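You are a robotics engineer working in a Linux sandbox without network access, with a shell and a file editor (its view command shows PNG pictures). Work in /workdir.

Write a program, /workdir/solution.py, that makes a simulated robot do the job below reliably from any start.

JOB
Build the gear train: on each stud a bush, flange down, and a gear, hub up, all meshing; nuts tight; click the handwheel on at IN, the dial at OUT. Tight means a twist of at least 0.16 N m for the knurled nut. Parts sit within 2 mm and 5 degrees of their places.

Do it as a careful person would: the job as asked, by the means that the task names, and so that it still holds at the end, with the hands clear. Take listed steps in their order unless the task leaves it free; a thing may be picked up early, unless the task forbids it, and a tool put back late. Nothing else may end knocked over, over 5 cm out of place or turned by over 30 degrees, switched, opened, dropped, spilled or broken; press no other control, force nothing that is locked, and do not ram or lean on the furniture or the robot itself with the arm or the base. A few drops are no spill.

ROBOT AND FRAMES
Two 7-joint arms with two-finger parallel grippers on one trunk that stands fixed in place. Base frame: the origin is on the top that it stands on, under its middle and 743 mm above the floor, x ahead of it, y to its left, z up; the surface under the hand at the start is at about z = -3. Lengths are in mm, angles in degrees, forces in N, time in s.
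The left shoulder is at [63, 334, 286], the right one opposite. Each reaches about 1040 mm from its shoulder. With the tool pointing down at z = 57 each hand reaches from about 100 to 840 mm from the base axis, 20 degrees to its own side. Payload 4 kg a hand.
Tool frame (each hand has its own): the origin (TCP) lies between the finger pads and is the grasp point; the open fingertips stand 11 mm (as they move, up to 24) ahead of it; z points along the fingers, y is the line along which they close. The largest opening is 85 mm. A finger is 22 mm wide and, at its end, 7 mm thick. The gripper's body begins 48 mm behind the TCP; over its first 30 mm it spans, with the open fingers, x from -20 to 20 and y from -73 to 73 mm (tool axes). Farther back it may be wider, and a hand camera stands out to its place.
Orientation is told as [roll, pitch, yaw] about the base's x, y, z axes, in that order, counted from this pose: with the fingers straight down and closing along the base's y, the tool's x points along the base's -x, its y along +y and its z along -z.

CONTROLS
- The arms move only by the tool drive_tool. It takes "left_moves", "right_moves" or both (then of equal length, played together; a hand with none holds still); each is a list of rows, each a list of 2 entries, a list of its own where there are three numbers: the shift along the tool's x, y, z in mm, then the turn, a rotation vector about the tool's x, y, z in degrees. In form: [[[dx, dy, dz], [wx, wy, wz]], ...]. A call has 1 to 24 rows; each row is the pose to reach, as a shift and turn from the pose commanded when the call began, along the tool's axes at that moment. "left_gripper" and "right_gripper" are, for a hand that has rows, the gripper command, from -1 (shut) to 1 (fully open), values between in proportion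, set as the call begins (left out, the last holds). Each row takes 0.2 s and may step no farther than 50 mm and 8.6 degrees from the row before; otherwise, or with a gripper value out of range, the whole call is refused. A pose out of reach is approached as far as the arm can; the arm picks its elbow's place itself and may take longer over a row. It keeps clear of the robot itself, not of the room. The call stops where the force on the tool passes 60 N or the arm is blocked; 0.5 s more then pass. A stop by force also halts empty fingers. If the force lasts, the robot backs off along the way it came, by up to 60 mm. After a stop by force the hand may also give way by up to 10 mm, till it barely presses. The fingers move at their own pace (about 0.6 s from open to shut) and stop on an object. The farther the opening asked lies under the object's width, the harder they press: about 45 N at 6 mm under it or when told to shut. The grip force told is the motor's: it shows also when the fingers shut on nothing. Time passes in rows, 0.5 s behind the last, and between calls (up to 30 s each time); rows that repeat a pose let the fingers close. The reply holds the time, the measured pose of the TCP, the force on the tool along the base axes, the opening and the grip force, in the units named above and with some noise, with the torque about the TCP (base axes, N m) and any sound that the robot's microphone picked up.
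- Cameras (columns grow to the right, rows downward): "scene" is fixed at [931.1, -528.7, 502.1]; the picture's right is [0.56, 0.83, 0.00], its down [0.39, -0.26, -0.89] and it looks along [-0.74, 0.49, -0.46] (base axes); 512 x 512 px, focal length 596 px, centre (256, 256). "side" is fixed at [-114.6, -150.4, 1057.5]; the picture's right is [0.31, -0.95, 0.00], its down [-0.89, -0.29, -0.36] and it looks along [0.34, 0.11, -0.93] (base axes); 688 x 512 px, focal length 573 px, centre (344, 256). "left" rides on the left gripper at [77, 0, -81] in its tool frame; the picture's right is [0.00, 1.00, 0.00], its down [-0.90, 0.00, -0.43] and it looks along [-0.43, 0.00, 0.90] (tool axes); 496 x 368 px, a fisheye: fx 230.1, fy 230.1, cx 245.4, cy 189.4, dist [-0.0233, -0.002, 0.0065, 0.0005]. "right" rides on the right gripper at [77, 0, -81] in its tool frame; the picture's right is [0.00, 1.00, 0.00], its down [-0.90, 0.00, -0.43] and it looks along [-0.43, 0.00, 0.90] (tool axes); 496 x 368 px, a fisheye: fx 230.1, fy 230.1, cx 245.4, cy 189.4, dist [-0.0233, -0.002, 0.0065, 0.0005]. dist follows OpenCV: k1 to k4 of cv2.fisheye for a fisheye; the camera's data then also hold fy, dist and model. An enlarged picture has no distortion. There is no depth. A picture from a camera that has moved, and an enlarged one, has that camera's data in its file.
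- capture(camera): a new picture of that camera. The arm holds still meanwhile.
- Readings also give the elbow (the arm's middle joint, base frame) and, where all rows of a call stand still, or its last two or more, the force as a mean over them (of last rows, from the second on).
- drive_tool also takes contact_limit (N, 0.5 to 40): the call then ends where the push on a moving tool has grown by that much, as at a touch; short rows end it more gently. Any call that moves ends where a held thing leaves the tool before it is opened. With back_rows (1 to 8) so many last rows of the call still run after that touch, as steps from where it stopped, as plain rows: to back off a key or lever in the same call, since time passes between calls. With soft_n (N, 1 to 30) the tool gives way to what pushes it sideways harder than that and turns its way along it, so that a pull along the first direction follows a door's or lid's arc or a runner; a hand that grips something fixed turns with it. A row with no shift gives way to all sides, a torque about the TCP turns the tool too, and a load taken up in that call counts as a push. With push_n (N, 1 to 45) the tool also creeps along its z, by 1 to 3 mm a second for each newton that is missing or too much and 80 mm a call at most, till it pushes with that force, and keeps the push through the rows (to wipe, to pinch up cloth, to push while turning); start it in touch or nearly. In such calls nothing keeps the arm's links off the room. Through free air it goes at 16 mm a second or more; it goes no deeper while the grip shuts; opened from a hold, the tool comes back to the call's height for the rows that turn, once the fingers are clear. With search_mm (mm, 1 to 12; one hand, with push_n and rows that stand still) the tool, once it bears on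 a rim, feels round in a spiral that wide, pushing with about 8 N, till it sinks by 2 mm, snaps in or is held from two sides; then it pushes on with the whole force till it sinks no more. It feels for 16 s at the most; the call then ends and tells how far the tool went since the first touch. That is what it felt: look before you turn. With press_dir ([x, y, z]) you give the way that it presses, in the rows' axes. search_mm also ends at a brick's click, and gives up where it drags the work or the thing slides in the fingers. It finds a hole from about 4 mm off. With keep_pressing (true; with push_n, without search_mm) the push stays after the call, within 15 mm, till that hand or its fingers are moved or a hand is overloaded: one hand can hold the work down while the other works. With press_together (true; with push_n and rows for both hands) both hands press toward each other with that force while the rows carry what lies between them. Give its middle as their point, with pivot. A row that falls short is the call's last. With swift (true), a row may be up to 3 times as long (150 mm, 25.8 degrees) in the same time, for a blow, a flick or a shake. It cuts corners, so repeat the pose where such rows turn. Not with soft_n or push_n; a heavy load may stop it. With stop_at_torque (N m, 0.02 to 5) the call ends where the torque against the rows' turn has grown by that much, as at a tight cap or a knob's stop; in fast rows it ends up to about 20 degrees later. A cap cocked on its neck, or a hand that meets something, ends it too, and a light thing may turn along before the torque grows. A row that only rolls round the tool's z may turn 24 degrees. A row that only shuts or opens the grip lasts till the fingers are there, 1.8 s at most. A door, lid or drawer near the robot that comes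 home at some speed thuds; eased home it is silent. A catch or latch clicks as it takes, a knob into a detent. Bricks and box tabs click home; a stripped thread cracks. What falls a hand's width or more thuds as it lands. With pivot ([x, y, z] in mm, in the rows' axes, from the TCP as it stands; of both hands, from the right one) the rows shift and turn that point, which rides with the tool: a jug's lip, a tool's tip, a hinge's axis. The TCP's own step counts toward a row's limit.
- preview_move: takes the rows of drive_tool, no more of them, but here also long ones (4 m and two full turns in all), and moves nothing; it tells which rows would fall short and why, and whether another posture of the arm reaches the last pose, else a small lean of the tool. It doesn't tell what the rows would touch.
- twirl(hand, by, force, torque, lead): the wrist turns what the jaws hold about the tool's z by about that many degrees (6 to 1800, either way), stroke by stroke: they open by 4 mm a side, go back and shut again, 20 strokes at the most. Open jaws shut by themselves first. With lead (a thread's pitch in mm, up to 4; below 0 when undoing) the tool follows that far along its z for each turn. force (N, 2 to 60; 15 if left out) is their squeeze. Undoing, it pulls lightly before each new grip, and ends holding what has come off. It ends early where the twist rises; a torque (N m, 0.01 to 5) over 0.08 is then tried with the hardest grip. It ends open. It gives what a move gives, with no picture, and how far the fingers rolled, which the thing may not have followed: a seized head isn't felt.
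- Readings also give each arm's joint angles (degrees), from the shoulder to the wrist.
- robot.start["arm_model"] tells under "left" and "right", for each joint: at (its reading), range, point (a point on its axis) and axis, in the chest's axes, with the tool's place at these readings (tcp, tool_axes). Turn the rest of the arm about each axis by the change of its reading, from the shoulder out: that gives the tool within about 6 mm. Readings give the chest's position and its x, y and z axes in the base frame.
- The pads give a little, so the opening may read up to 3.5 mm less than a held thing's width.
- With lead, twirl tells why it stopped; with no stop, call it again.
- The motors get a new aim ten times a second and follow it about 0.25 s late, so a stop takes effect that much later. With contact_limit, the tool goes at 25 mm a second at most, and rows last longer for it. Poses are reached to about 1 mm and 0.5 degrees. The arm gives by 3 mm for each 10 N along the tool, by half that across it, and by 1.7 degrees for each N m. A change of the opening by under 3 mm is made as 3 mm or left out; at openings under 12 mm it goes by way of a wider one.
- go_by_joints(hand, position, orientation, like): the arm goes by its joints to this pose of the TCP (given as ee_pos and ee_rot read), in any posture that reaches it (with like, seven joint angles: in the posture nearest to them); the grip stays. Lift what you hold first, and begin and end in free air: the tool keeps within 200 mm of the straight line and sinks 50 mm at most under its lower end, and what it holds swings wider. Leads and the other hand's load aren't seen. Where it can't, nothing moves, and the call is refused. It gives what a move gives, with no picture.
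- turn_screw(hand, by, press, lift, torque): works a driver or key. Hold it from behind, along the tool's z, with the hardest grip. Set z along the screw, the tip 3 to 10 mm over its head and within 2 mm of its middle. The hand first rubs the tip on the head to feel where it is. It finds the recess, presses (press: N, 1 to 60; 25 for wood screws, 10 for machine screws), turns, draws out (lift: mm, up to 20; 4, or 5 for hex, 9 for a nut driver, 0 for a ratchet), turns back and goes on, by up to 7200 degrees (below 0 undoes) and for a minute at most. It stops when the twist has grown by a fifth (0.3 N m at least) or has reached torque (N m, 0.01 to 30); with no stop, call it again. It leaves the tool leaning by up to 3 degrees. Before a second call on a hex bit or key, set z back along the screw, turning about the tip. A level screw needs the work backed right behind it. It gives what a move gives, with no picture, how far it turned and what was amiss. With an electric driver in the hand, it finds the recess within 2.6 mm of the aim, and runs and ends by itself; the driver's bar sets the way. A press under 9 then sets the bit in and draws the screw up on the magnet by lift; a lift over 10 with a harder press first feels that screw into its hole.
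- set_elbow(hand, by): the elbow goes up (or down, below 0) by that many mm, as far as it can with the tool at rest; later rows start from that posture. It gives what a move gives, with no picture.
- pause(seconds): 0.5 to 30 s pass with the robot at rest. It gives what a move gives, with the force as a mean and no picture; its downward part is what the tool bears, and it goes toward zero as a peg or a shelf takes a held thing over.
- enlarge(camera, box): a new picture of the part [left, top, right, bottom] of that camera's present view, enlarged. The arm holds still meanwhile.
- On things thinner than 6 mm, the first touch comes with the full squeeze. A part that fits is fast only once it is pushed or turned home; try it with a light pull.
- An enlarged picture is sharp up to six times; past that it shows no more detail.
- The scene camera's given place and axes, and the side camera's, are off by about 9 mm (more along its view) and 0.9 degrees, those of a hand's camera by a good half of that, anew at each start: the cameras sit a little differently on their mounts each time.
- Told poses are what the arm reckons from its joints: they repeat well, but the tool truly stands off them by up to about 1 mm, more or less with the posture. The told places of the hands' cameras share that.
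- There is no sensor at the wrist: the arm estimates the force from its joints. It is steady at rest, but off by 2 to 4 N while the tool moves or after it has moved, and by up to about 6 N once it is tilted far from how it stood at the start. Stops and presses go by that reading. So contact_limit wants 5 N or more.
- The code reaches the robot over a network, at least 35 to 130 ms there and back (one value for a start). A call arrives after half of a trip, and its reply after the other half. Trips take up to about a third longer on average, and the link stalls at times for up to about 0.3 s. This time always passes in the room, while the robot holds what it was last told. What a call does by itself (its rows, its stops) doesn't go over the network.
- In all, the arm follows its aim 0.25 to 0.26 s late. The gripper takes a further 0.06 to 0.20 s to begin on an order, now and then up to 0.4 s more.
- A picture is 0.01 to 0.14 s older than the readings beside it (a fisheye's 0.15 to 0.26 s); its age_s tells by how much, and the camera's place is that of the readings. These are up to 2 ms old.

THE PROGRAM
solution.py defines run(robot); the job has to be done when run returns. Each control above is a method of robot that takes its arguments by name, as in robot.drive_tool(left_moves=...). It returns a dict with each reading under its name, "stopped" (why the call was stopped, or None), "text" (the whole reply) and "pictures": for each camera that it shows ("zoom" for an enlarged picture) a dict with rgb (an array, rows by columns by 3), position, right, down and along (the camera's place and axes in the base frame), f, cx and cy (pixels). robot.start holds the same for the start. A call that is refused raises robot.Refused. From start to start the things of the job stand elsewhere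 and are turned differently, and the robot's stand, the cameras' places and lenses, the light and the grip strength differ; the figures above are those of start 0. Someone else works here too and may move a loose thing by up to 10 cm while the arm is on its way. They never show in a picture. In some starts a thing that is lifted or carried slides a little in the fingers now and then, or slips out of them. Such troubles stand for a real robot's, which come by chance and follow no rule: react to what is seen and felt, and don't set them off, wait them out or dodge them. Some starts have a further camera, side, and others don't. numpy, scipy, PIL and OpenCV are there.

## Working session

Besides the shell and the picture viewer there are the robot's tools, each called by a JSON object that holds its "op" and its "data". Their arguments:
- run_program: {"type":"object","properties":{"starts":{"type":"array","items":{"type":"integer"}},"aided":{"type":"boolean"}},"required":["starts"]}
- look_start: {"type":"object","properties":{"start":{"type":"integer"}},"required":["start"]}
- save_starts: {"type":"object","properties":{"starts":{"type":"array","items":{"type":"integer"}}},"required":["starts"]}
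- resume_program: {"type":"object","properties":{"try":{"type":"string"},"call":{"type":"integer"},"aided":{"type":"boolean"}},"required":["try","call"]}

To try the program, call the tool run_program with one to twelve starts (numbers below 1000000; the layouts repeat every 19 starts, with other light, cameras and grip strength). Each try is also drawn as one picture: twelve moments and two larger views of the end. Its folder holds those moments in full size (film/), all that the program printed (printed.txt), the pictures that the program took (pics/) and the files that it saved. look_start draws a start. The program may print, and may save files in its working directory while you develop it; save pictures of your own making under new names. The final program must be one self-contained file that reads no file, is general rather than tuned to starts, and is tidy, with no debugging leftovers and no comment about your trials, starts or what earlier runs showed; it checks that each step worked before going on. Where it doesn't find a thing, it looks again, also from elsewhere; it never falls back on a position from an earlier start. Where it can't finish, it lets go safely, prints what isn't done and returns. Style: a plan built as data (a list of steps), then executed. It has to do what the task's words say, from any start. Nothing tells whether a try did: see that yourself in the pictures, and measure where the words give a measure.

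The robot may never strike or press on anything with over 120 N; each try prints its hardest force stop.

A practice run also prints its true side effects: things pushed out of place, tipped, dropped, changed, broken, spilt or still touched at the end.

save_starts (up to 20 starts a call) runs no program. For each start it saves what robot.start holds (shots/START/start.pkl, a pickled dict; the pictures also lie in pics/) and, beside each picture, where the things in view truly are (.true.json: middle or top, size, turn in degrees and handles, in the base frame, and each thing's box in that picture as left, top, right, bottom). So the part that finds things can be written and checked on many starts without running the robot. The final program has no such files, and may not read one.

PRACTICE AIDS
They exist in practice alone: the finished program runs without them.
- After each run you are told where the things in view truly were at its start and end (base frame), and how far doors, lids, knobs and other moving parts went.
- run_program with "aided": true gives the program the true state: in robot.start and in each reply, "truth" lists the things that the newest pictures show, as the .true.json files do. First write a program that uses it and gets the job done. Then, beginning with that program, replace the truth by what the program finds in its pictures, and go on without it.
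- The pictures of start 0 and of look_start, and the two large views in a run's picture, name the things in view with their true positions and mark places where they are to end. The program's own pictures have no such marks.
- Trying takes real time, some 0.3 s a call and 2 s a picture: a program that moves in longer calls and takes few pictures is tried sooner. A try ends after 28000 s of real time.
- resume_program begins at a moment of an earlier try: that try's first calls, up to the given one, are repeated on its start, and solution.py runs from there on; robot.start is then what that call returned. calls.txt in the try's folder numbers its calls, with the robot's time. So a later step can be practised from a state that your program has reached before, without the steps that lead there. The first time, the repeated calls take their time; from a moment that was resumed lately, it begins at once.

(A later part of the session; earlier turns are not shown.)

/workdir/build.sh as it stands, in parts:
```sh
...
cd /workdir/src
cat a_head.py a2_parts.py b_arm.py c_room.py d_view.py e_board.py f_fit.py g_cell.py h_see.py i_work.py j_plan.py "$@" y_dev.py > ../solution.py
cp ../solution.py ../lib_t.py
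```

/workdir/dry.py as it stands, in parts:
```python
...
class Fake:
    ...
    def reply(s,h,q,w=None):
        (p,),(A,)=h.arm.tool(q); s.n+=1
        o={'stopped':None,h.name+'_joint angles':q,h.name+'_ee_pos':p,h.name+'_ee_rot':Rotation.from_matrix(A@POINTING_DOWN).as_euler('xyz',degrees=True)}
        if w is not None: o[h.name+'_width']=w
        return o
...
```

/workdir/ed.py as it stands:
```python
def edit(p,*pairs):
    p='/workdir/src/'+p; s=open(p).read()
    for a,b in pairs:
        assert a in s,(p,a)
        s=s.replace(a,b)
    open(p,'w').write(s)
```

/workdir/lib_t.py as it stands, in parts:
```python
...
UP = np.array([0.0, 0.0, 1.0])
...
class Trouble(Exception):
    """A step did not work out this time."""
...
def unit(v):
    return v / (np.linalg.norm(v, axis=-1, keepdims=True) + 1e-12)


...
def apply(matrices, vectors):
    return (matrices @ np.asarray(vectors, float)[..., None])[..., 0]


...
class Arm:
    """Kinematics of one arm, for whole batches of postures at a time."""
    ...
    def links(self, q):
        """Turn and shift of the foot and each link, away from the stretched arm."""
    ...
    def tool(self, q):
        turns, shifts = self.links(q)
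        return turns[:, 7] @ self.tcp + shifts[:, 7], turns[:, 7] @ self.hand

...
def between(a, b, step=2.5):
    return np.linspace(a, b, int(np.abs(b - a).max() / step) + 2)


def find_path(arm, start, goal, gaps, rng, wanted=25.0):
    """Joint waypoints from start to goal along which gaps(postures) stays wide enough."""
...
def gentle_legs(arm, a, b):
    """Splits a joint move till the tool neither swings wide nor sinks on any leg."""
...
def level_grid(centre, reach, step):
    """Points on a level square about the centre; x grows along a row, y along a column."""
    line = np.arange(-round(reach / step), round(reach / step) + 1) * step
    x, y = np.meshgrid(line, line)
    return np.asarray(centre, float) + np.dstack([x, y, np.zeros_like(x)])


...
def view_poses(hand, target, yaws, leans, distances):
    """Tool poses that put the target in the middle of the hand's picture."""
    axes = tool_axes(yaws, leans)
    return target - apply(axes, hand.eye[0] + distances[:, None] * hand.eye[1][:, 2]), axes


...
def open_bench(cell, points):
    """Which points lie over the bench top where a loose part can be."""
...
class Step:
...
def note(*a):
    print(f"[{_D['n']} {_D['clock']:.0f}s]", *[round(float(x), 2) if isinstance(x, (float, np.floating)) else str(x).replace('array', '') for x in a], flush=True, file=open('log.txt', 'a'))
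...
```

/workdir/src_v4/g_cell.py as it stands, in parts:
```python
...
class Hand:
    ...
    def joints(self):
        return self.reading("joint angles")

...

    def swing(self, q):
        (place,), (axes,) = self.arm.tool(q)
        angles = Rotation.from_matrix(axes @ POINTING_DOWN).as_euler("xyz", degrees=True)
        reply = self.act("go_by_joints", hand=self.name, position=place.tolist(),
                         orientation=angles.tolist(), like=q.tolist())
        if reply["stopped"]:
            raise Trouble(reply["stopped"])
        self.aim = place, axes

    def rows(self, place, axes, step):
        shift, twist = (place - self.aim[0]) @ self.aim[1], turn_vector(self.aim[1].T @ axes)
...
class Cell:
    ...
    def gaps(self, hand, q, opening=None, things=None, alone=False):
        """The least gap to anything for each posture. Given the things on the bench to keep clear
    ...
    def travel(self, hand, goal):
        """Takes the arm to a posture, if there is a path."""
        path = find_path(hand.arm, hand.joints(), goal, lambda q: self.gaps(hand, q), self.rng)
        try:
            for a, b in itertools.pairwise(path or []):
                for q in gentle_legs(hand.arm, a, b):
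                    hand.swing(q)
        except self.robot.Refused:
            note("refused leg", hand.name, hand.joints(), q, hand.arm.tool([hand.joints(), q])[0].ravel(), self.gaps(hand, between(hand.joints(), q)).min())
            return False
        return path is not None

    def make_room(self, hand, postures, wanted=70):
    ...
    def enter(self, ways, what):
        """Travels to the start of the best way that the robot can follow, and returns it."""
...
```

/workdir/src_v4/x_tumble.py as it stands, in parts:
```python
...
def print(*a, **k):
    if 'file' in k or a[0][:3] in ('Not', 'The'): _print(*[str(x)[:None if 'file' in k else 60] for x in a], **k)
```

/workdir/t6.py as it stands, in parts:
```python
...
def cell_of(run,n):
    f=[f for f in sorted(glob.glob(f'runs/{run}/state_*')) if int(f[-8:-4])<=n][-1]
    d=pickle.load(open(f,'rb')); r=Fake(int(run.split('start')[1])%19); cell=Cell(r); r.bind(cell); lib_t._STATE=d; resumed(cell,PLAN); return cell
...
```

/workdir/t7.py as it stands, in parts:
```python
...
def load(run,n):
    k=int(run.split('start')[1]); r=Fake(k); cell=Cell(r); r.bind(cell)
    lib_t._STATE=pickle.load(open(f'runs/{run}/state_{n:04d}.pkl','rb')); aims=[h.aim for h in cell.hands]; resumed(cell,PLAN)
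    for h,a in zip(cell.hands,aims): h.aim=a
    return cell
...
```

```bash
cd /workdir && sed -n 20,27p runs/027_start103/calls.txt | cut -c1-400; cat > t12.py <<'E'
from t6 import *
c=cell_of('027_start103',22); h=c.hands[0]
h.arm=Arm('left',pickle.load(open('runs/027_start103/arm_model.pkl','rb'))['left'],[-.1,-.1,285.6])
print(h.arm.low,h.arm.high)
for l in open('runs/027_start103/legs.txt'):
    t=l.split()
    if t[1]!='left' or not 13<=int(t[0])<=27: continue
    v=np.array(t[2:],float).reshape(3,7)
    print(t[0])
    for q in v:
        T,S=h.arm.links(q); el=T[0,3]@h.arm.points[3]+S[0,3]; wr=T[0,5]@h.arm.points[5]+S[0,5]
        print('   ',q,'tcp',h.arm.tool(q)[0][0].round(),'z',h.arm.tool(q)[1][0][:,2],'elbow',el.round(),'wrist',wr.round())
    P=h.arm.tool(np.linspace(v[0],v[1],15))[0]; print('   swing',np.linalg.norm(P-np.linspace(P[0],P[-1],15),axis=1).max(),'sink',P[[0,-1],2].min()-P[:,2].min())
E
python t12.py
```

```text
20 17.3 s enlarge
21 22.0 s go_by_joints
22 33.7 s go_by_joints
23 36.3 s go_by_joints
24 47.1 s go_by_joints
25 54.5 s go_by_joints
26 59.1 s go_by_joints
27 63.7 s go_by_joints
[-175. -126. -175.    2. -175. -117. -175.] [175. 126. 175. 145. 175. 117. 175.]
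13
    [-38.2 -14.3 -61.6 125.7 -42.8  60.2  93.3] tcp [222.  57. 262.] z [-0.04 -0.42 -0.91] elbow [-31. 269. 692.] wrist [233. 187. 543.]
    [ -8.    7.4 -58.  122.2 -95.4   6.   45.4] tcp [373. -91. 346.] z [ 0.4  -0.73 -0.56] elbow [107. 345. 704.] wrist [251. 134. 520.]
    [ -6.    7.  -55.7 122.3 -96.    6.5  45.5] tcp [373. -91. 345.] z [ 0.4  -0.73 -0.56] elbow [105. 343. 704.] wrist [250. 134. 520.]
   swing 58.637882502445215 sink 0.0
14
    [ -6.    7.  -55.7 122.3 -96.    6.5  45.5] tcp [373. -91. 345.] z [ 0.4  -0.73 -0.56] elbow [105. 343. 704.] wrist [250. 134. 520.]
    [  22.2   29.1  -54.4  118.7 -147.9  -48.1   -2.5] tcp [220.  27. 139.] z [ 0.  0. -1.] elbow [248. 262. 656.] wrist [220.  27. 448.]
    [  22.    29.2  -54.7  118.7 -147.8  -48.1   -2.8] tcp [220.  27. 139.] z [-0. -0. -1.] elbow [249. 262. 655.] wrist [220.  27. 449.]
   swing 67.85306325516648 sink 0.0
22
    [  22.    29.2  -54.7  118.8 -147.8  -48.    -2.8] tcp [219.  27. 139.] z [-0. -0. -1.] elbow [249. 262. 655.] wrist [220.  28. 448.]
    [ 14.4  56.4 -99.3 113.2 -10.5 -28.9 -47.9] tcp [ 135. -287.  534.] z [-0.21 -0.97  0.11] elbow [399. 256. 524.] wrist [200.  14. 500.]
    [  29.2   19.9  -47.   113.7   41.8  -45.7 -133.5] tcp [ 134. -286.  535.] z [-0.21 -0.97  0.12] elbow [185. 269. 683.] wrist [200.  14. 499.]
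   swing 144.9535541895371 sink 0.0
23
    [  29.2   19.9  -47.   113.7   41.8  -45.7 -133.5] tcp [ 134. -286.  535.] z [-0.21 -0.97  0.12] elbow [185. 269. 683.] wrist [200.  14. 499.]
    [  27.8   71.2 -125.3  113.4   24.8  -42.6  -60.8] tcp [  75. -127.  800.] z [-0.26 -0.52  0.81] elbow [418. 159. 426.] wrist [156.  35. 549.]
    [   9.1   20.2  -79.3  113.2   33.4  -80.9 -134.2] tcp [  73. -127.  800.] z [-0.27 -0.53  0.81] elbow [199. 318. 683.] wrist [156.  37. 550.]
   swing 154.92201473838466 sink 3.1730495639696983
24
    [   9.1   20.2  -79.3  113.2   33.4  -80.9 -134.2] tcp [  73. -127.  800.] z [-0.27 -0.53  0.81] elbow [199. 318. 683.] wrist [156.  37. 550.]
    [  41.3   86.1 -151.3  113.6   60.1  -56.2  -73.8] tcp [276. 113. 857.] z [0.27 0.17 0.95] elbow [387.  66. 317.] wrist [192.  61. 564.]
    [-50.1 -14.3 -97.5 112.6 145.6 107.4 -29.2] tcp [275. 113. 857.] z [0.27 0.17 0.95] elbow [-20. 253. 692.] wrist [192.  60. 564.]
   swing 160.70419809185344 sink 0.0
25
    [-50.1 -14.3 -97.5 112.6 145.6 107.4 -29.2] tcp [275. 113. 857.] z [0.27 0.17 0.95] elbow [-20. 253. 692.] wrist [192.  60. 564.]
    [  27.2   20.1 -147.6  133.9   -0.1  -57.3  -25.9] tcp [-353.  249.  699.] z [-0.85 -0.15  0.5 ] elbow [193. 281. 682.] wrist [-89. 295. 544.]
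    [ 50.6 -12.3 -57.1 110.8 144.9 102.7 -90.2] tcp [ 45.  84. 903.] z [ 0.39 -0.1   0.91] elbow [  6. 408. 696.] wrist [-76. 115. 619.]
   swing 533.0270331355243 sink 347.9561465481088
26
    [ 50.6 -12.3 -57.1 110.8 144.9 102.7 -90.2] tcp [ 45.  84. 903.] z [ 0.39 -0.1   0.91] elbow [  6. 408. 696.] wrist [-76. 115. 619.]
    [  74.2   10.1   -7.1   97.2   69.1   97.5 -116.1] tcp [393.  77. 508.] z [ 0.87  0.37 -0.32] elbow [ 85. 261. 700.] wrist [123. -37. 607.]
    [  71.7   10.3  -10.1   97.    69.4   98.1 -116.2] tcp [393.  77. 508.] z [ 0.87  0.37 -0.32] elbow [ 88. 261. 700.] wrist [123. -37. 607.]
   swing 113.1995517689196 sink 0.0
27
    [  71.7   10.3  -10.1   97.    69.4   98.1 -116.2] tcp [393.  77. 508.] z [ 0.87  0.37 -0.32] elbow [ 88. 261. 700.] wrist [123. -37. 607.]
    [  97.9   32.4   42.9   83.6   -6.6   92.3 -141.9] tcp [219. -10. 263.] z [ 0.02  0.42 -0.91] elbow [ 36. 102. 639.] wrist [ 212. -140.  543.]
    [  97.4   32.3   41.8   83.6   -6.1   92.2 -142.5] tcp [218. -10. 262.] z [ 0.02  0.42 -0.9 ] elbow [ 38. 102. 639.] wrist [ 211. -141.  542.]
   swing 61.40436922032424 sink 0.0
```

```bash
cd /workdir && cat > t13.py <<'E'
from lib_t import *
import pickle,glob,sys
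R=[]
for d in sorted(glob.glob(sys.argv[1])):
  try: M=pickle.load(open(d+'/arm_model.pkl','rb')); L=open(d+'/legs.txt').readlines()
  except Exception: continue
  A={n:Arm(n,M[n],[0,0,285.7]) for n in ('left','right')}
  for l in L:
    t=l.split(); v=np.array(t[2:],float).reshape(3,7); a=A[t[1]]
    if not v[0].any(): continue
    Q=np.linspace(v[0],v[1],15); P=a.tool(Q)[0]; T,S=a.links(Q); el=apply(T[:,3],a.points[3])+S[:,3]; wr=apply(T[:,5],a.points[5])+S[:,5]
    sw=lambda P:np.linalg.norm(P-np.linspace(P[0],P[-1],15),axis=1).max()
    R.append((np.abs(v[2]-v[1]).max(),sw(P),sw(wr),P[[0,-1],2].min()-P[:,2].min(),el[-1,2],el[-1,2]-wr[-1,2],np.abs(v[1]-v[0]).max(),a.tool(v[1])[1][0,2,2],int(t[0]),int(d.split('start')[1])))
R=np.array(R); print(len(R),'stray swing wristswing sink elbowz el-wr maxdq toolz n start')
print(R[np.argsort(-R[:,0])[:10]].round(1)); print(R[np.argsort(-R[:,1])[:8]].round(1)); print(R[np.argsort(R[:,4])[:8]].round(1))
E
python t13.py 'runs/02[4-7]*'
```

```text
59 stray swing wristswing sink elbowz el-wr maxdq toolz n start
[[ 163.6  160.7   77.9    0.   317.5 -246.6   72.     0.9   24.   103. ]
 [ 160.   533.   115.7  348.   682.1  137.8  164.7    0.5   25.   103. ]
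 [  85.6  145.    26.5    0.   523.9   24.2  137.3    0.1   22.   103. ]
 [  73.4  154.9   81.4    3.2  426.3 -122.6   78.3    0.8   23.   103. ]
 [  14.8   64.8   29.3    0.   706.3 -266.6   39.2   -0.1  103.   103. ]
 [  10.7   17.7   22.2    0.   706.5  237.7   50.6   -0.5  111.   103. ]
 [   9.    51.4   11.8    0.   699.3  198.6   54.1   -0.6   80.   103. ]
 [   8.8   41.3   12.     0.   704.9  151.6   52.4   -0.4   81.   103. ]
 [   8.2   18.3   34.8    0.   706.3   77.7  124.4   -1.   157.   103. ]
 [   7.9    8.5    5.8    0.   698.4  110.1   26.7   -0.7   82.   103. ]]
[[ 160.   533.   115.7  348.   682.1  137.8  164.7    0.5   25.   103. ]
 [ 163.6  160.7   77.9    0.   317.5 -246.6   72.     0.9   24.   103. ]
 [  73.4  154.9   81.4    3.2  426.3 -122.6   78.3    0.8   23.   103. ]
 [  85.6  145.    26.5    0.   523.9   24.2  137.3    0.1   22.   103. ]
 [   2.4  139.3   47.8    0.   649.  -186.2   55.4   -0.3  179.   103. ]
 [   1.9  138.9  127.5    0.   588.1   -8.6   90.8   -0.6  126.   103. ]
 [   6.1  137.1   40.4    0.   698.6 -303.8   55.6    0.3  180.   103. ]
 [   2.8  129.5   71.1    0.   706.4 -134.2   54.2   -0.2  106.   103. ]]
[[ 163.6  160.7   77.9    0.   317.5 -246.6   72.     0.9   24.   103. ]
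 [  73.4  154.9   81.4    3.2  426.3 -122.6   78.3    0.8   23.   103. ]
 [   0.4    0.2    0.1    0.   479.8  122.1    1.9   -0.6  115.   103. ]
 [   0.7   49.1    8.8   23.2  486.9  110.1   42.9   -0.7  114.   103. ]
 [   1.8    0.1    0.1    0.   502.4  135.3   36.8   -0.7  124.   103. ]
 [  85.6  145.    26.5    0.   523.9   24.2  137.3    0.1   22.   103. ]
 [   1.6   64.   164.8    0.   544.   186.8  110.8   -0.6  128.   103. ]
 [   2.3   77.    83.6    0.   556.2   27.4   54.4   -1.   105.   103. ]]
```

```bash
cd /workdir && python - <<'E'
from ed import edit
edit('g_cell.py',('''    def swing(self, q):
        (place,)''','''    def swing(self, q):
        """Goes by the joints, and tells whether the arm has taken the posture asked for."""
        (place,)'''),
('''            raise Trouble(reply["stopped"])
        self.aim = place, axes
''','''            raise Trouble(reply["stopped"])
        self.aim = place, axes
        return np.abs(self.joints() - q).max() < 20
'''),
('''        """Takes the arm to a posture, if there is a path."""
        path = find_path(hand.arm, hand.joints(), goal, lambda q: self.gaps(hand, q), self.rng)
        try:
            for a, b in itertools.pairwise(path or []):
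                for q in gentle_legs(hand.arm, a, b):
                    hand.swing(q)
        except self.robot.Refused:
            note("refused leg", hand.name, hand.joints(), q, hand.arm.tool([hand.joints(), q])[0].ravel(), self.gaps(hand, between(hand.joints(), q)).min())
            return False
        return path is not None
''','''        """Takes the arm to a posture, if there is a path. If the arm leaves it, a new one is sought."""
        for _ in range(3):
            path = find_path(hand.arm, hand.joints(), goal, lambda q: self.gaps(hand, q), self.rng)
            if path is None:
                break
            with contextlib.suppress(self.robot.Refused):
                if all(hand.swing(q) for a, b in itertools.pairwise(path) for q in gentle_legs(hand.arm, a, b)):
                    return True
        return False
'''))
E
cat > src/x_exp4.py <<'E'
def wander(cell):
    for i in range(70):
        hand = cell.hands[cell.rng.integers(2)]; count = 6
        spots = level_grid(cell.middle + 10 * UP, 760, 20).reshape(-1, 3); spots = spots[open_bench(cell, spots)]
        places, axes = view_poses(hand, spots[cell.rng.choice(len(spots), count)], cell.rng.uniform(-180, 180, count), cell.rng.uniform(-20, 60, count), cell.rng.uniform(200, 400, count))
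        ways = cell.ways(hand, places[:, None], axes, 0)
        for w in ways: w.cost = cell.rng.random()
        try: cell.enter(ways, 'x')
        except Trouble as t: note('T', t)
PLAN = PLAN[:2] + [Step('wander', wander, attempts=1)]
CAP = 1500
E
./build.sh x_exp4.py; cat res.py lg.sh
```

```text
# usage: res.py RUN CALL  -> embeds the saved state into solution.py
import sys,pickle,base64
r,n=sys.argv[1],int(sys.argv[2])
d=pickle.load(open(f'runs/{r}/state_{n:04d}.pkl','rb'));d['n']=n;d['arm_model']=pickle.load(open(f'runs/{r}/arm_model.pkl','rb'))
s=open('solution.py').read().replace('#STATE',f"import base64; _STATE = _pk.loads(base64.b64decode({base64.b64encode(pickle.dumps(d))!r}))")
open('solution.py','w').write(s)
#!/bin/bash
# usage: lg.sh RUN
grep -E "FLUNG|RECOVERED|examine|TROUBLE|put aside|tumbled sight|dropped at" runs/$1/log.txt | sed -E 's/ [0-9]+s\]/]/; s/\[([0-9.]+ +){5}[0-9.]+ *\]//; s/([0-9]{2})\.[0-9]*/\1/g; s/ +/ /g; s/TROUBLE .*stud [0-9]/!!/' | cut -c1-${2:-170} | uniq -f1 -c | sed -E 's/^ +1 //; s/^ +/x/'
```

{"op": "run_program", "data": {"starts": [103,19,11,106]}}

```text
start 103: the program ran to its end; ended at 1592 s after 490 calls; force stops 0; side effects: none; picture: runs/028_start103/film.png
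truly, at the start (base frame, mm): gear bush middle [1.0, 164.0, 10.0], turned 176.0 degrees; smallest train gear middle [381.0, 198.0, 8.0], turned -72.0 degrees; gear bush middle [-183.0, -57.0, 10.0], turned 67.0 degrees; large train gear middle [459.0, -216.0, 8.0], turned -90.0 degrees; gear bush middle [273.0, -108.0, 10.0], turned 48.0 degrees; small train gear middle [-63.0, 267.0, 8.0], turned 157.0 degrees; gear bush middle [524.0, 50.0, 10.0], turned -167.0 degrees; largest train gear middle [18.0, -149.0, 8.0], turned -69.0 degrees; gear bush middle [443.0, 186.0, 10.0], turned -20.0 degrees; medium train gear middle [449.0, 65.0, 8.0], turned 92.0 degrees; knurled nut middle [116.0, 212.0, 6.0], turned 82.0 degrees; knurled nut middle [409.0, -98.0, 6.0], turned 60.0 degrees; knurled nut middle [396.0, -223.0, 6.0], turned 100.0 degrees; handwheel middle [208.0, 263.0, 19.0], turned -57.0 degrees; dial middle [261.0, 169.0, 8.0], turned 17.0 degrees
truly, at the end (base frame, mm): gear bush middle [1.0, 164.0, 10.0], turned 176.0 degrees; smallest train gear middle [381.0, 198.0, 8.0], turned -72.0 degrees; gear bush middle [-183.0, -57.0, 10.0], turned 67.0 degrees; large train gear middle [459.0, -216.0, 8.0], turned -90.0 degrees; gear bush middle [273.0, -108.0, 10.0], turned 48.0 degrees; small train gear middle [-63.0, 267.0, 8.0], turned 157.0 degrees; gear bush middle [524.0, 50.0, 10.0], turned -167.0 degrees; largest train gear middle [18.0, -149.0, 8.0], turned -69.0 degrees; gear bush middle [443.0, 186.0, 10.0], turned -20.0 degrees; medium train gear middle [449.0, 65.0, 8.0], turned 92.0 degrees; knurled nut middle [116.0, 212.0, 6.0], turned 82.0 degrees; knurled nut middle [409.0, -98.0, 6.0], turned 60.0 degrees; knurled nut middle [396.0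, -223.0, 6.0], turned 100.0 degrees; handwheel middle [208.0, 263.0, 19.0], turned -57.0 degrees; dial middle [261.0, 169.0, 8.0], turned 17.0 degrees; calculator middle [755.0, 301.0, 8.0], turned -13.0 degrees
The gear train is built.

start 19: the program ran to its end; ended at 1679 s after 518 calls; force stops 1, the hardest at 82 N; side effects: none; picture: runs/028_start19/film.png
truly, at the start (base frame, mm): gear bush middle [152.0, 267.0, 6.0], turned 147.0 degrees; smallest train gear middle [453.0, 83.0, 4.0], turned 63.0 degrees; gear bush middle [223.0, 150.0, 6.0], turned 73.0 degrees; large train gear middle [211.0, -224.0, 4.0], turned -168.0 degrees; gear bush middle [390.0, -198.0, 6.0], turned -125.0 degrees; small train gear middle [301.0, 241.0, 4.0], turned -14.0 degrees; gear bush middle [490.0, -99.0, 6.0], turned -126.0 degrees; largest train gear middle [119.0, 156.0, 4.0], turned -126.0 degrees; gear bush middle [567.0, -91.0, 6.0], turned 100.0 degrees; medium train gear middle [466.0, -364.0, 4.0], turned -121.0 degrees; knurled nut middle [55.0, -73.0, 1.0], turned -68.0 degrees; knurled nut middle [464.0, -213.0, 1.0], turned 24.0 degrees; knurled nut middle [513.0, -287.0, 1.0], turned 156.0 degrees; handwheel middle [-101.0, 2.0, 15.0], turned 149.0 degrees; dial middle [421.0, 3.0, 3.0], turned 88.0 degrees
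truly, at the end (base frame, mm): gear bush middle [152.0, 267.0, 6.0], turned 147.0 degrees; smallest train gear middle [453.0, 83.0, 4.0], turned 63.0 degrees; gear bush middle [223.0, 150.0, 6.0], turned 73.0 degrees; large train gear middle [211.0, -224.0, 4.0], turned -168.0 degrees; gear bush middle [390.0, -198.0, 6.0], turned -125.0 degrees; small train gear middle [301.0, 241.0, 4.0], turned -14.0 degrees; gear bush middle [490.0, -99.0, 6.0], turned -126.0 degrees; largest train gear middle [119.0, 156.0, 4.0], turned -126.0 degrees; gear bush middle [567.0, -91.0, 6.0], turned 100.0 degrees; medium train gear middle [466.0, -364.0, 4.0], turned -121.0 degrees; knurled nut middle [55.0, -73.0, 1.0], turned -68.0 degrees; knurled nut middle [464.0, -213.0, 1.0], turned 24.0 degrees; knurled nut middle [513.0, -287.0, 1.0], turned 156.0 degrees; handwheel middle [-101.0, 2.0, 15.0], turned 149.0 degrees; dial middle [421.0, 3.0, 3.0], turned 88.0 degrees
The gear train is built.

start 11: the program ran to its end; ended at 1472 s after 498 calls; force stops 0; side effects: none; picture: runs/028_start11/film.png
truly, at the start (base frame, mm): gear bush middle [224.0, -59.0, 9.0], turned -66.0 degrees; smallest train gear middle [546.0, -139.0, 7.0], turned -15.0 degrees; gear bush middle [227.0, 184.0, 9.0], turned -107.0 degrees; large train gear middle [446.0, -190.0, 7.0], turned -127.0 degrees; gear bush middle [371.0, 120.0, 9.0], turned -35.0 degrees; small train gear middle [105.0, -16.0, 7.0], turned 109.0 degrees; gear bush middle [642.0, -208.0, 9.0], turned 97.0 degrees; largest train gear middle [43.0, -112.0, 7.0], turned 112.0 degrees; gear bush middle [395.0, -88.0, 9.0], turned 13.0 degrees; medium train gear middle [588.0, 292.0, 7.0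], turned -116.0 degrees; knurled nut middle [88.0, 81.0, 5.0], turned 170.0 degrees; knurled nut middle [518.0, 143.0, 5.0], turned 175.0 degrees; knurled nut middle [571.0, 99.0, 5.0], turned -146.0 degrees; handwheel middle [94.0, 180.0, 18.0], turned -85.0 degrees; dial middle [629.0, 107.0, 7.0], turned 166.0 degrees
truly, at the end (base frame, mm): gear bush middle [224.0, -59.0, 9.0], turned -66.0 degrees; smallest train gear middle [546.0, -139.0, 7.0], turned -15.0 degrees; gear bush middle [227.0, 184.0, 9.0], turned -107.0 degrees; large train gear middle [446.0, -190.0, 7.0], turned -127.0 degrees; gear bush middle [371.0, 120.0, 9.0], turned -35.0 degrees; small train gear middle [105.0, -16.0, 7.0], turned 109.0 degrees; gear bush middle [642.0, -208.0, 9.0], turned 97.0 degrees; largest train gear middle [43.0, -112.0, 7.0], turned 112.0 degrees; gear bush middle [395.0, -88.0, 9.0], turned 13.0 degrees; medium train gear middle [588.0, 292.0, 7.0], turned -116.0 degrees; knurled nut middle [88.0, 81.0, 5.0], turned 170.0 degrees; knurled nut middle [518.0, 143.0, 5.0], turned 175.0 degrees; knurled nut middle [571.0, 99.0, 5.0], turned -146.0 degrees; handwheel middle [94.0, 180.0, 18.0], turned -85.0 degrees; dial middle [629.0, 107.0, 7.0], turned 166.0 degrees
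The gear train is built.

start 106: the program ran to its end; ended at 1456 s after 459 calls; force stops 0; side effects: none; picture: runs/028_start106/film.png
truly, at the start (base frame, mm): gear bush middle [224.0, -59.0, 3.0], turned -66.0 degrees; smallest train gear middle [546.0, -139.0, 1.0], turned -15.0 degrees; gear bush middle [227.0, 184.0, 3.0], turned -107.0 degrees; large train gear middle [446.0, -190.0, 1.0], turned -127.0 degrees; gear bush middle [371.0, 120.0, 3.0], turned -35.0 degrees; small train gear middle [105.0, -16.0, 1.0], turned 109.0 degrees; gear bush middle [642.0, -208.0, 3.0], turned 97.0 degrees; largest train gear middle [43.0, -112.0, 1.0], turned 112.0 degrees; gear bush middle [395.0, -88.0, 3.0], turned 13.0 degrees; medium train gear middle [588.0, 292.0, 1.0], turned -116.0 degrees; knurled nut middle [88.0, 81.0, -2.0], turned 170.0 degrees; knurled nut middle [518.0, 143.0, -2.0], turned 175.0 degrees; knurled nut middle [571.0, 99.0, -2.0], turned -146.0 degrees; handwheel middle [94.0, 180.0, 12.0], turned -85.0 degrees; dial middle [629.0, 107.0, 0.0], turned 166.0 degrees
truly, at the end (base frame, mm): gear bush middle [224.0, -59.0, 3.0], turned -66.0 degrees; smallest train gear middle [546.0, -139.0, 1.0], turned -15.0 degrees; gear bush middle [227.0, 184.0, 3.0], turned -107.0 degrees; large train gear middle [446.0, -190.0, 1.0], turned -127.0 degrees; gear bush middle [371.0, 120.0, 3.0], turned -35.0 degrees; small train gear middle [105.0, -16.0, 1.0], turned 109.0 degrees; gear bush middle [642.0, -208.0, 3.0], turned 97.0 degrees; largest train gear middle [43.0, -112.0, 1.0], turned 112.0 degrees; gear bush middle [395.0, -88.0, 3.0], turned 13.0 degrees; medium train gear middle [588.0, 292.0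, 1.0], turned -116.0 degrees; knurled nut middle [88.0, 81.0, -2.0], turned 170.0 degrees; knurled nut middle [518.0, 143.0, -2.0], turned 175.0 degrees; knurled nut middle [571.0, 99.0, -2.0], turned -146.0 degrees; handwheel middle [94.0, 180.0, 12.0], turned -85.0 degrees; dial middle [629.0, 107.0, 0.0], turned 166.0 degrees
The gear train is built.
```

```bash
cd /workdir && python t13.py 'runs/028*' | head -20; grep -hv -E "STRAY|=====|calib" runs/028*/log.txt | cut -c1-330
```

```text
1713 stray swing wristswing sink elbowz el-wr maxdq toolz n start
[[ 164.2   66.2    9.6    0.   485.5 -111.9   59.1    0.6  483.    19. ]
 [ 163.   150.6   24.9    2.   371.5 -113.1   55.3    0.2  296.   106. ]
 [ 140.7   80.8   19.5    0.   488.  -298.6   43.2    0.8  342.    19. ]
 [ 115.9   56.1   14.1    0.   530.1 -154.6   37.3    0.9  375.    19. ]
 [ 107.2   48.2   20.1    0.   397.6 -257.4   37.5    0.5  397.   103. ]
 [ 106.8  164.2   35.2    0.   483.8 -275.9   83.3    0.9  450.    19. ]
 [ 103.    90.1   18.6    0.   502.4 -291.    55.8    1.   191.    19. ]
 [  98.3   51.7   24.     0.   585.5 -305.7   28.9    0.6   89.   103. ]
 [  97.8   65.3   46.     0.   485.5 -106.4   59.5    0.8  460.   103. ]
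 [  91.3  150.1   26.8    0.   443.6 -111.    83.     0.4  207.   106. ]]
[[   0.4  174.9  139.6    0.   520.1  -23.9   68.    -0.9  230.   106. ]
 [   1.2  172.6   40.2    0.   499.4 -206.1   92.3    0.6  156.   106. ]
 [   1.8  171.1   86.5    0.   672.3  230.1   80.    -0.9  461.    19. ]
 [   1.3  170.1   87.9    0.   695.9  -17.9  129.4   -0.8  134.   103. ]
 [   1.3  170.    70.4    0.   686.7  -74.8   70.8   -0.6  345.   103. ]
 [   5.6  169.5  119.2    0.   702.4  103.4   59.    -1.   283.    19. ]
 [   1.4  168.9  230.     0.   465.3  -26.4  144.3   -0.9  215.   103. ]
 [   5.8  168.5  126.     0.   702.5 -124.1   73.4    0.4  488.   103. ]]
[[   1.6    7.4    9.5    0.   354.1  -11.2   30.1   -0.8  489.    11. ]
[154 400s] REFUSED go_by_joints it found no way there; nothing moved
[173 465s] REFUSED go_by_joints it found no way there; nothing moved
[293 889s] REFUSED go_by_joints it found no way there; nothing moved
[294 889s] REFUSED go_by_joints it found no way there; nothing moved
[295 889s] REFUSED go_by_joints it found no way there; nothing moved
[314 945s] REFUSED go_by_joints it found no way there; nothing moved
[391 1241s] REFUSED go_by_joints it found no way there; nothing moved
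[443 1432s] REFUSED go_by_joints it found no way there; nothing moved
[490 1592s] real time 968.03
[81 126s] REFUSED go_by_joints it found no way there; nothing moved
[82 126s] REFUSED go_by_joints it found no way there; nothing moved
[83 126s] REFUSED go_by_joints it found no way there; nothing moved
[84 126s] REFUSED go_by_joints it found no way there; nothing moved
[85 126s] REFUSED go_by_joints it found no way there; nothing moved
[86 126s] REFUSED go_by_joints it found no way there; nothing moved
[87 126s] REFUSED go_by_joints it found no way there; nothing moved
[88 126s] REFUSED go_by_joints it found no way there; nothing moved
[89 126s] REFUSED go_by_joints it found no way there; nothing moved
[90 126s] REFUSED go_by_joints it found no way there; nothing moved
[91 126s] REFUSED go_by_joints it found no way there; nothing moved
[92 126s] REFUSED go_by_joints it found no way there; nothing moved
[93 126s] REFUSED go_by_joints it found no way there; nothing moved
[94 126s] REFUSED go_by_joints it found no way there; nothing moved
[95 126s] REFUSED go_by_joints it found no way there; nothing moved
[96 126s] REFUSED go_by_joints it found no way there; nothing moved
[97 126s] REFUSED go_by_joints it found no way there; nothing moved
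[98 126s] REFUSED go_by_joints it found no way there; nothing moved
[99 126s] REFUSED go_by_joints it found no way there; nothing moved
[100 126s] REFUSED go_by_joints it found no way there; nothing moved
[101 126s] REFUSED go_by_joints it found no way there; nothing moved
[102 126s] REFUSED go_by_joints it found no way there; nothing moved
[103 126s] REFUSED go_by_joints it found no way there; nothing moved
[104 126s] REFUSED go_by_joints it found no way there; nothing moved
[105 126s] REFUSED go_by_joints it found no way there; nothing moved
[106 126s] REFUSED go_by_joints it found no way there; nothing moved
[107 126s] REFUSED go_by_joints it found no way there; nothing moved
[108 126s] REFUSED go_by_joints it found no way there; nothing moved
[109 126s] REFUSED go_by_joints it found no way there; nothing moved
[110 126s] REFUSED go_by_joints it found no way there; nothing moved
[111 126s] REFUSED go_by_joints it found no way there; nothing moved
[112 126s] REFUSED go_by_joints it found no way there; nothing moved
[113 126s] REFUSED go_by_joints it found no way there; nothing moved
[114 126s] REFUSED go_by_joints it found no way there; nothing moved
[115 126s] REFUSED go_by_joints it found no way there; nothing moved
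[116 126s] REFUSED go_by_joints it found no way there; nothing moved
[145 235s] REFUSED go_by_joints it found no way there; nothing moved
[146 235s] REFUSED go_by_joints it found no way there; nothing moved
[147 235s] REFUSED go_by_joints it found no way there; nothing moved
[207 467s] LEANT [ -57.6    6.   -59.4   83.2  146.2  -21.5 -136.9] [ -43.2   19.1 -100.2  126.2    4.6   25.2   25.8]
[207 467s]    go_by_joints {'stopped': 'stopped (left hand): the arm was blocked (upper arm on something outside) (M)', 'the left upper arm leant on something, up to 44 N': '', 'stopped (left hand)': 'the arm was blocked (upper arm on something outside) (M)'}
[207 467s] T stopped (left hand): the arm was blocked (upper arm on something outside); the commanded pose is now the measured one
[459 1456s] real time 962.59
[106 206s] T no clear way to x
[113 225s] T no clear way to x
[134 288s] T no clear way to x
[148 336s] T no clear way to x
[219 573s] T no clear way to x
[328 915s] REFUSED go_by_joints it found no way there; nothing moved
[363 1033s] T no clear way to x
[375 1073s] T no clear way to x
[412 1205s] REFUSED go_by_joints it found no way there; nothing moved
[441 1294s] REFUSED go_by_joints it found no way there; nothing moved
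[442 1294s] REFUSED go_by_joints it found no way there; nothing moved
[498 1472s] real time 1017.82
[77 112s] REFUSED go_by_joints it found no way there; nothing moved
[85 134s] REFUSED go_by_joints it found no way there; nothing moved
[134 313s]    go_by_joints {'stopped': 'stopped (left hand): the force on the tool passed its limit at 82 N (the readings are from after the stop) (M)', 'stopped (left hand)': 'the force on the tool passed its limit at 82 N (the readings are from after the stop) (M)'}
[134 313s] T stopped (left hand): the force on the tool passed its limit at 82 N (the readings are from after the stop); the commanded pose is now the measured one
[185 481s] REFUSED go_by_joints it found no way there; nothing moved
[195 521s] REFUSED go_by_joints it found no way there; nothing moved
[232 671s] REFUSED go_by_joints it found no way there; nothing moved
[247 722s] REFUSED go_by_joints it found no way there; nothing moved
[248 722s] REFUSED go_by_joints it found no way there; nothing moved
[249 722s] REFUSED go_by_joints it found no way there; nothing moved
[449 1421s] REFUSED go_by_joints it found no way there; nothing moved
[452 1441s] T no clear way to x
[518 1679s] real time 988.3
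```

```bash
cd /workdir && cat > t13.py <<'E'
from lib_t import *
import pickle,glob,sys
R=[]
for d in sorted(glob.glob(sys.argv[1])):
  try: M=pickle.load(open(d+'/arm_model.pkl','rb')); L=open(d+'/legs.txt').readlines()
  except Exception: continue
  A={n:Arm(n,M[n],[0,0,285.7]) for n in ('left','right')}
  for l in L:
    t=l.split(); v=np.array(t[2:],float).reshape(3,7); a=A[t[1]]
    if not v[0].any(): continue
    T,S=a.links(v); el=apply(T[:,3],a.points[3])+S[:,3]-a.shoulder; wr=apply(T[:,5],a.points[5])+S[:,5]-a.shoulder
    al=unit(wr); lev=unit(np.cross(al,UP)); up=np.cross(lev,al); sw=np.degrees(np.arctan2((el*lev).sum(1),(el*up).sum(1)))*np.sign(a.shoulder[1])
    R.append((np.abs(v[2]-v[1]).max(),*sw,el[1,2],el[2,2],wr[1,2],np.degrees(np.arcsin(al[1,2])),a.tool(v[1])[1][0,2,2],v[1,1],v[1,2],int(t[0]),int(d.split('start')[1])))
R=np.array(R); print(len(R),'stray sw0 swlike swgot elz elzgot wrz elev toolz j2 j3 n start')
S=R[R[:,0]>17]; print(S[np.argsort(-S[:,0])].round(1))
G=R[R[:,0]<=17]; print(G[np.argsort(-np.abs(G[:,2]))[:10]].round(1)); print(G[np.argsort(G[:,4]-G[:,6])[:5]].round(1))
E
python t13.py 'runs/02[78]*'; grep -E "^(133|134|135) " runs/028_start19/legs.txt;  grep -E "^(206|207) " runs/028_start106/legs.txt; grep -E "^(7[5-9]|80|117|118) " runs/028_start106/legs.txt
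```

```text
1772 stray sw0 swlike swgot elz elzgot wrz elev toolz j2 j3 n start
[[ 164.2  -58.4  -94.1   71.4  199.8  280.   311.6   43.1    0.6   62.4 -121.4  483.    19. ]
 [ 163.6  -25.8 -143.    21.    31.8  406.2  278.4   42.9    0.9   86.1 -151.3   24.   103. ]
 [ 163.    46.   104.8  -12.6   85.8  403.1  198.9   31.     0.2  -77.5  -56.8  296.   106. ]
 [ 160.    21.   -14.4   17.4  396.4  410.   258.6   59.4    0.5   20.1 -147.6   25.   103. ]
 [ 140.7  -93.6 -149.6   50.8  202.3  370.   500.9   52.     0.8  -61.6   22.1  342.    19. ]
 [ 115.9  -40.8 -103.6   37.6  244.4  381.4  399.    61.7    0.9  -55.    34.9  375.    19. ]
 [ 107.2  -90.9 -136.9  -50.1  111.9  315.7  369.3   35.6    0.5  -75.1   36.5  397.   103. ]
 [ 106.8  -48.4 -138.5    1.1  198.1  420.8  474.    55.7    0.9  -62.3   25.9  450.    19. ]
 [ 103.  -104.4 -167.8   77.9  216.7  312.   507.6   46.8    1.   -59.2   12.1  191.    19. ]
 [  98.3   83.8  168.8   33.5  299.8  410.1  605.5   69.4    0.6  -44.5   -4.5   89.   103. ]
 [  97.8    0.7  109.    12.6  199.8  398.4  306.2   60.3    0.8  -61.2  -31.6  460.   103. ]
 [  91.3   55.4   90.    -8.6  157.9  419.1  268.9   23.6    0.4  -67.1  -80.8  207.   106. ]
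 [  87.8  -26.9  -72.5   -1.7  259.2  414.5  278.7   38.     1.   -52.8   72.9  422.   103. ]
 [  85.6  -26.6  -71.3  -17.6  238.2  397.3  213.9   31.7    0.1   56.4  -99.3   22.   103. ]
 [  84.2  -13.5 -177.1 -109.2  271.7  314.3  535.2   74.4    0.9  -49.8    1.7  122.    19. ]
 [  84.    -1.3   -1.7   -1.9  420.8  420.7  248.7   43.5   -0.9    1.4  -43.7  192.    11. ]
 [  83.    59.5  149.3   60.8  227.   338.4  430.5   73.     0.5  -57.2   -9.7  398.    19. ]
 [  73.4  -17.6 -103.7  -25.8  140.6  397.1  263.2   40.3    0.8   71.2 -125.3   23.   103. ]
 [  68.9   76.3  138.7   53.   106.8  348.3  368.3   47.     0.9  -74.9  -26.8  174.   106. ]
 [  65.1   50.8  113.1   55.2  107.9  250.3  280.7   25.3   -0.2  -74.4  -58.2  150.   103. ]
 [  57.5   -1.7 -176.8 -116.2  343.9  358.8  647.4   63.4    0.3  -35.3    6.9  332.   103. ]
 [  57.2    5.3 -107.9  -55.   357.7  394.1  640.8   64.7    0.3   32.5 -126.9  198.   103. ]
 [  55.5  -45.6 -122.1  -91.   163.   294.9  360.    54.1    0.7  -67.7   33.3  134.    19. ]
 [  54.    85.1  153.7   78.    74.   267.   370.2   41.2    0.2  -79.6  -18.6  439.    19. ]
 [  52.7  -60.   -91.5  -26.9  102.7  356.4  148.    21.6    0.8  -76.7   74.6  421.   103. ]
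 [  50.2 -165.5 -112.9  -49.   179.7  337.6  395.6   39.9    1.   -65.4   52.3  119.   106. ]
 [  48.7  -43.2  -98.9  -40.3  239.9  372.   431.8   45.7    0.8   56.  -120.8  234.   103. ]
 [  47.3  -19.8  -90.5  -23.5  278.9  407.9  452.    52.3    1.   -49.2   55.   401.   103. ]
 [  44.4  -23.2  -74.9  -48.2  237.5  334.2  244.2   35.2    0.1   56.5 -104.2   23.   103. ]
 [  40.    -1.7   -1.    -1.7  420.8  420.8  263.6   44.1   -1.     0.     0.   179.    11. ]
 [  39.9   -2.9   -1.    -1.7  420.8  420.8  263.6   44.1   -1.     0.     0.   177.    11. ]
 [  39.9   -1.7   -1.    -1.7  420.8  420.8  263.6   44.1   -1.     0.     0.   178.    11. ]
 [  37.    77.9  104.8   46.6  304.   391.6  540.6   63.     0.9  -43.2  -39.   192.    19. ]
 [  35.    -1.7   -1.    -1.7  420.8  420.7  263.6   44.1   -1.     0.     0.   404.    11. ]
 [  35.    -1.7   -1.    -1.7  420.8  420.7  263.6   44.1   -1.     0.     0.   403.    11. ]
 [  35.    -2.5   -1.    -1.7  420.8  420.7  263.6   44.1   -1.     0.     0.   402.    11. ]
 [  34.5   -1.6   -1.2   -1.6  420.8  420.8  420.8   53.2   -1.     0.     0.   181.    11. ]
 [  34.5   -1.6   -1.2   -1.6  420.8  420.8  420.8   53.2   -1.     0.     0.   182.    11. ]
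 [  34.4   -1.7   -1.2   -1.6  420.8  420.8  420.8   53.2   -1.     0.     0.   180.    11. ]
 [  34.1   74.5  100.    61.8  222.6  309.4  413.5   40.    -0.   -57.3  -62.2  129.   103. ]
 [  32.9  -61.5 -112.2  -88.5  223.5  279.8  406.6   60.     0.7  -58.4   33.6  197.   106. ]
 [  30.4   74.6  118.8   78.3  212.   306.8  453.8   50.6   -0.5  -59.2  -39.3  267.   106. ]
 [  27.5  -62.4 -124.1  -92.3  210.3  245.8  431.6   37.2   -0.1  -60.7   51.8  361.   103. ]
 [  27.2  146.7   88.    48.6  273.6  368.5  406.6   55.2    0.3  -48.8  -48.3  276.   106. ]
 [  27.1   -1.6   -1.2   -1.6  420.8  420.8  420.8   53.2   -1.     0.     0.   264.    11. ]
 [  27.1   -1.6   -1.2   -1.6  420.8  420.8  420.8   53.2   -1.     0.     0.   263.    11. ]
 [  27.1   -1.2   -1.2   -1.6  420.8  420.8  420.8   53.2   -1.     0.     0.   262.    11. ]
 [  24.9  -48.5  -93.5  -61.5  193.7  309.3  283.1   43.4    0.1  -63.3   55.4  196.   106. ]
 [  24.9  -47.4 -113.6  -82.2  172.2  263.8  383.4   44.    -0.5   66.5 -131.8  308.    11. ]
 [  24.1    2.6    2.1    3.9  420.8  420.4  269.    45.4   -0.9    0.1 -113.4  208.   103. ]
 [  23.     6.9   -6.8   -4.5  420.7  420.8  707.1   80.     0.9   -1.5   25.8  254.   103. ]
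 [  22.1  -76.7 -111.4  -88.6  240.4  292.1  455.8   57.2   -0.2  -55.7   38.5  216.   103. ]
 [  21.7  125.8  135.2  104.9  235.7  284.2  502.9   61.9    0.7  -55.6  -22.9  205.    19. ]
 [  20.1   -2.5   -2.2   -2.5  420.8  420.8  643.    70.9   -0.9    0.     0.   435.    11. ]
 [  20.    -1.9   -1.    -1.2  420.8  420.8  263.5   44.1   -1.     0.     0.   107.    19. ]
 [  20.    -1.    -1.    -1.2  420.7  420.7  263.6   44.1   -1.     0.     0.   490.    11. ]
 [  20.    -1.2   -1.    -1.2  420.8  420.8  263.5   44.1   -1.     0.     0.   109.    19. ]
 [  20.    -1.2   -1.    -1.2  420.8  420.8  263.5   44.1   -1.     0.     0.   108.    19. ]
 [  20.    -2.5   -2.2   -2.5  420.8  420.8  643.    70.9   -0.9    0.     0.   437.    11. ]
 [  20.    -2.5   -2.2   -2.5  420.8  420.8  643.    70.9   -0.9    0.     0.   436.    11. ]
 [  19.9   -1.2   -1.    -1.2  420.7  420.7  263.6   44.1   -1.     0.     0.   491.    11. ]
 [  19.5   -3.5   -1.4   -9.8  335.6  332.   169.1   18.    -0.8   37.1   -0.1  172.    11. ]
 [  19.2   -2.    -1.6   -1.   420.7  420.7  276.7   45.3   -0.9   -1.4   20.3  237.    11. ]
 [  18.9   -4.9   -1.    -1.   420.7  420.8  263.6   44.1   -1.     0.     0.   161.    11. ]
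 [  18.6   -1.3   -1.2   -1.3  420.8  420.8  420.7   53.2   -1.     0.     0.   437.   106. ]
 [  18.6   -2.4   -1.2   -1.4  420.8  420.8  420.7   53.2   -1.     0.     0.   430.   106. ]
 [  18.6   -0.7   -1.2   -1.5  420.8  420.8  420.8   53.2   -1.     0.     0.   354.    11. ]
 [  18.6   -1.5   -1.2   -1.5  420.8  420.8  420.8   53.2   -1.     0.     0.   359.    11. ]
 [  18.1   -1.1   -1.5   -0.9  420.6  420.7  264.3   45.    -0.9   -1.6   13.7  260.    11. ]
 [  18.    -0.9   -0.7   -0.7  420.8  420.8  269.4   44.9   -0.7   -0.1  -24.5  353.    11. ]
 [  17.4   -3.4   -1.2   -1.5  420.8  420.8  420.7   53.2   -1.     0.     0.   412.   106. ]
 [  17.2   -4.2   -1.    -1.1  420.8  420.8  263.5   44.1   -1.     0.     0.   365.   106. ]]
[[   2.3 -150.9 -179.8  176.6  332.1  332.   614.5   78.9    0.8  -37.9    0.8  433.   103. ]
 [   1.2  176.6  178.6  178.6  359.2  358.4  648.4   81.6    0.6  -31.4    0.4  434.   103. ]
 [   7.6   43.4 -178.3  178.7  355.   354.9  625.5   84.     0.8  -32.5    0.9  413.   103. ]
 [   1.1    0.6  176.5  178.6  381.3  381.3  676.6   84.1   -0.6  -25.     0.   336.   106. ]
 [   1.    91.1  176.5  178.1  381.3  381.3  676.8   84.1   -0.6  -25.     0.   278.    11. ]
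 [   1.8  -81.4  176.5  174.5  381.4  380.7  676.8   84.1   -0.6  -25.     0.   382.   103. ]
 [   1.3   -1.5  176.5  174.9  381.4  381.7  676.8   84.1   -0.6  -25.     0.    94.   103. ]
 [   0.9  178.6  176.5  173.7  381.4  381.   676.8   84.1   -0.6  -25.     0.   435.   103. ]
 [   4.    -6.9  176.5 -177.4  381.4  381.2  676.7   84.1   -0.6  -25.     0.   420.    19. ]
 [   0.5  165.1  176.5  176.   381.4  382.   676.8   84.1   -0.6  -25.     0.   163.   106. ]]
[[   2.7  -15.5  173.8  172.3  414.   412.9  728.4   84.7   -0.3  -10.3    2.2  370.    11. ]
 [   0.4 -147.6  175.6  175.1  334.7  334.7  648.9   69.     0.2  -37.3   -0.7  363.   103. ]
 [   3.3 -138.5  168.8  165.1  382.7  382.3  696.9   75.9   -0.3  -24.5   -3.7  162.   106. ]
 [   2.   175.3  173.   170.9  327.8  328.6  641.8   68.1    0.3  -38.8   -2.3  144.   106. ]
 [   2.7   -2.2  -18.4  -15.5  420.6  420.5  733.6   88.5   -0.4   -1.6    5.9  369.    11. ]]
133 left -113.8 -0.2 6.3 120.2 0.0 59.9 -46.0 -125.7 -34.0 19.8 114.2 -54.2 71.9 -15.7 -121.8 -34.8 20.5 113.9 -51.9 69.4 -18.4
134 left -121.8 -34.8 20.5 113.9 -51.9 69.4 -18.4 -137.6 -67.7 33.3 108.2 -108.3 83.8 14.6 -102.8 -45.6 4.8 117.9 -60.4 28.3 8.2
135 right -51.2 41.0 -74.9 83.5 -155.1 -75.0 -123.5 53.7 -2.6 34.6 84.7 -157.3 -52.7 -143.0 49.3 -2.3 30.2 84.5 -157.5 -52.9 -143.0
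206 right -66.5 34.3 -50.3 85.4 2.4 55.4 68.3 -43.7 18.9 -100.5 126.3 4.3 25.0 26.2 -43.2 19.0 -100.3 126.3 4.6 25.1 25.7
207 left -134.3 -50.9 -104.4 88.9 134.7 -84.1 -137.8 -148.9 -67.1 -80.8 47.4 64.8 -1.1 -146.4 -57.6 6.0 -59.4 83.2 146.2 -21.5 -136.9
75 left -110.8 -37.6 -136.3 96.3 -29.8 58.2 134.6 -80.3 -70.5 -98.2 52.2 -68.9 91.8 168.9 -80.4 -70.1 -99.4 52.3 -67.9 91.1 168.9
76 right -144.7 -0.1 5.3 120.2 0.0 60.0 96.1 -120.0 12.1 7.0 128.2 -15.7 16.4 94.6 -119.6 12.2 7.2 128.0 -14.5 16.6 93.2
77 right -119.6 12.2 7.2 128.0 -14.5 16.6 93.2 -129.1 2.5 -26.7 134.5 -102.4 -35.7 63.2 -124.4 2.1 -21.8 134.8 -102.3 -35.2 63.2
78 right -124.4 2.1 -21.8 134.8 -102.3 -35.2 63.2 -170.2 7.8 0.1 121.7 -150.5 -69.4 46.5 -163.6 7.4 7.8 122.0 -151.3 -68.8 47.9
79 right -163.6 7.4 7.8 122.0 -151.3 -68.8 47.9 -129.9 10.2 -0.8 122.0 -136.2 -46.3 50.0 -129.1 10.2 0.1 121.8 -136.5 -46.3 50.4
80 right -129.1 10.2 0.1 121.8 -136.5 -46.3 50.4 -94.9 17.6 -0.4 106.0 -68.1 9.3 49.0 -93.9 17.6 0.9 106.0 -68.7 9.6 49.5
117 left -80.4 -70.0 -99.4 52.3 -67.8 91.1 168.9 -98.6 -67.7 -23.5 60.1 -81.2 64.3 79.2 -96.9 -66.9 -26.6 60.2 -78.0 62.0 78.8
118 left -96.9 -66.9 -26.6 60.2 -78.0 62.0 78.8 -107.6 -66.5 14.4 64.0 -87.9 50.8 34.4 -105.7 -66.9 11.6 63.9 -84.6 48.5 34.2
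```

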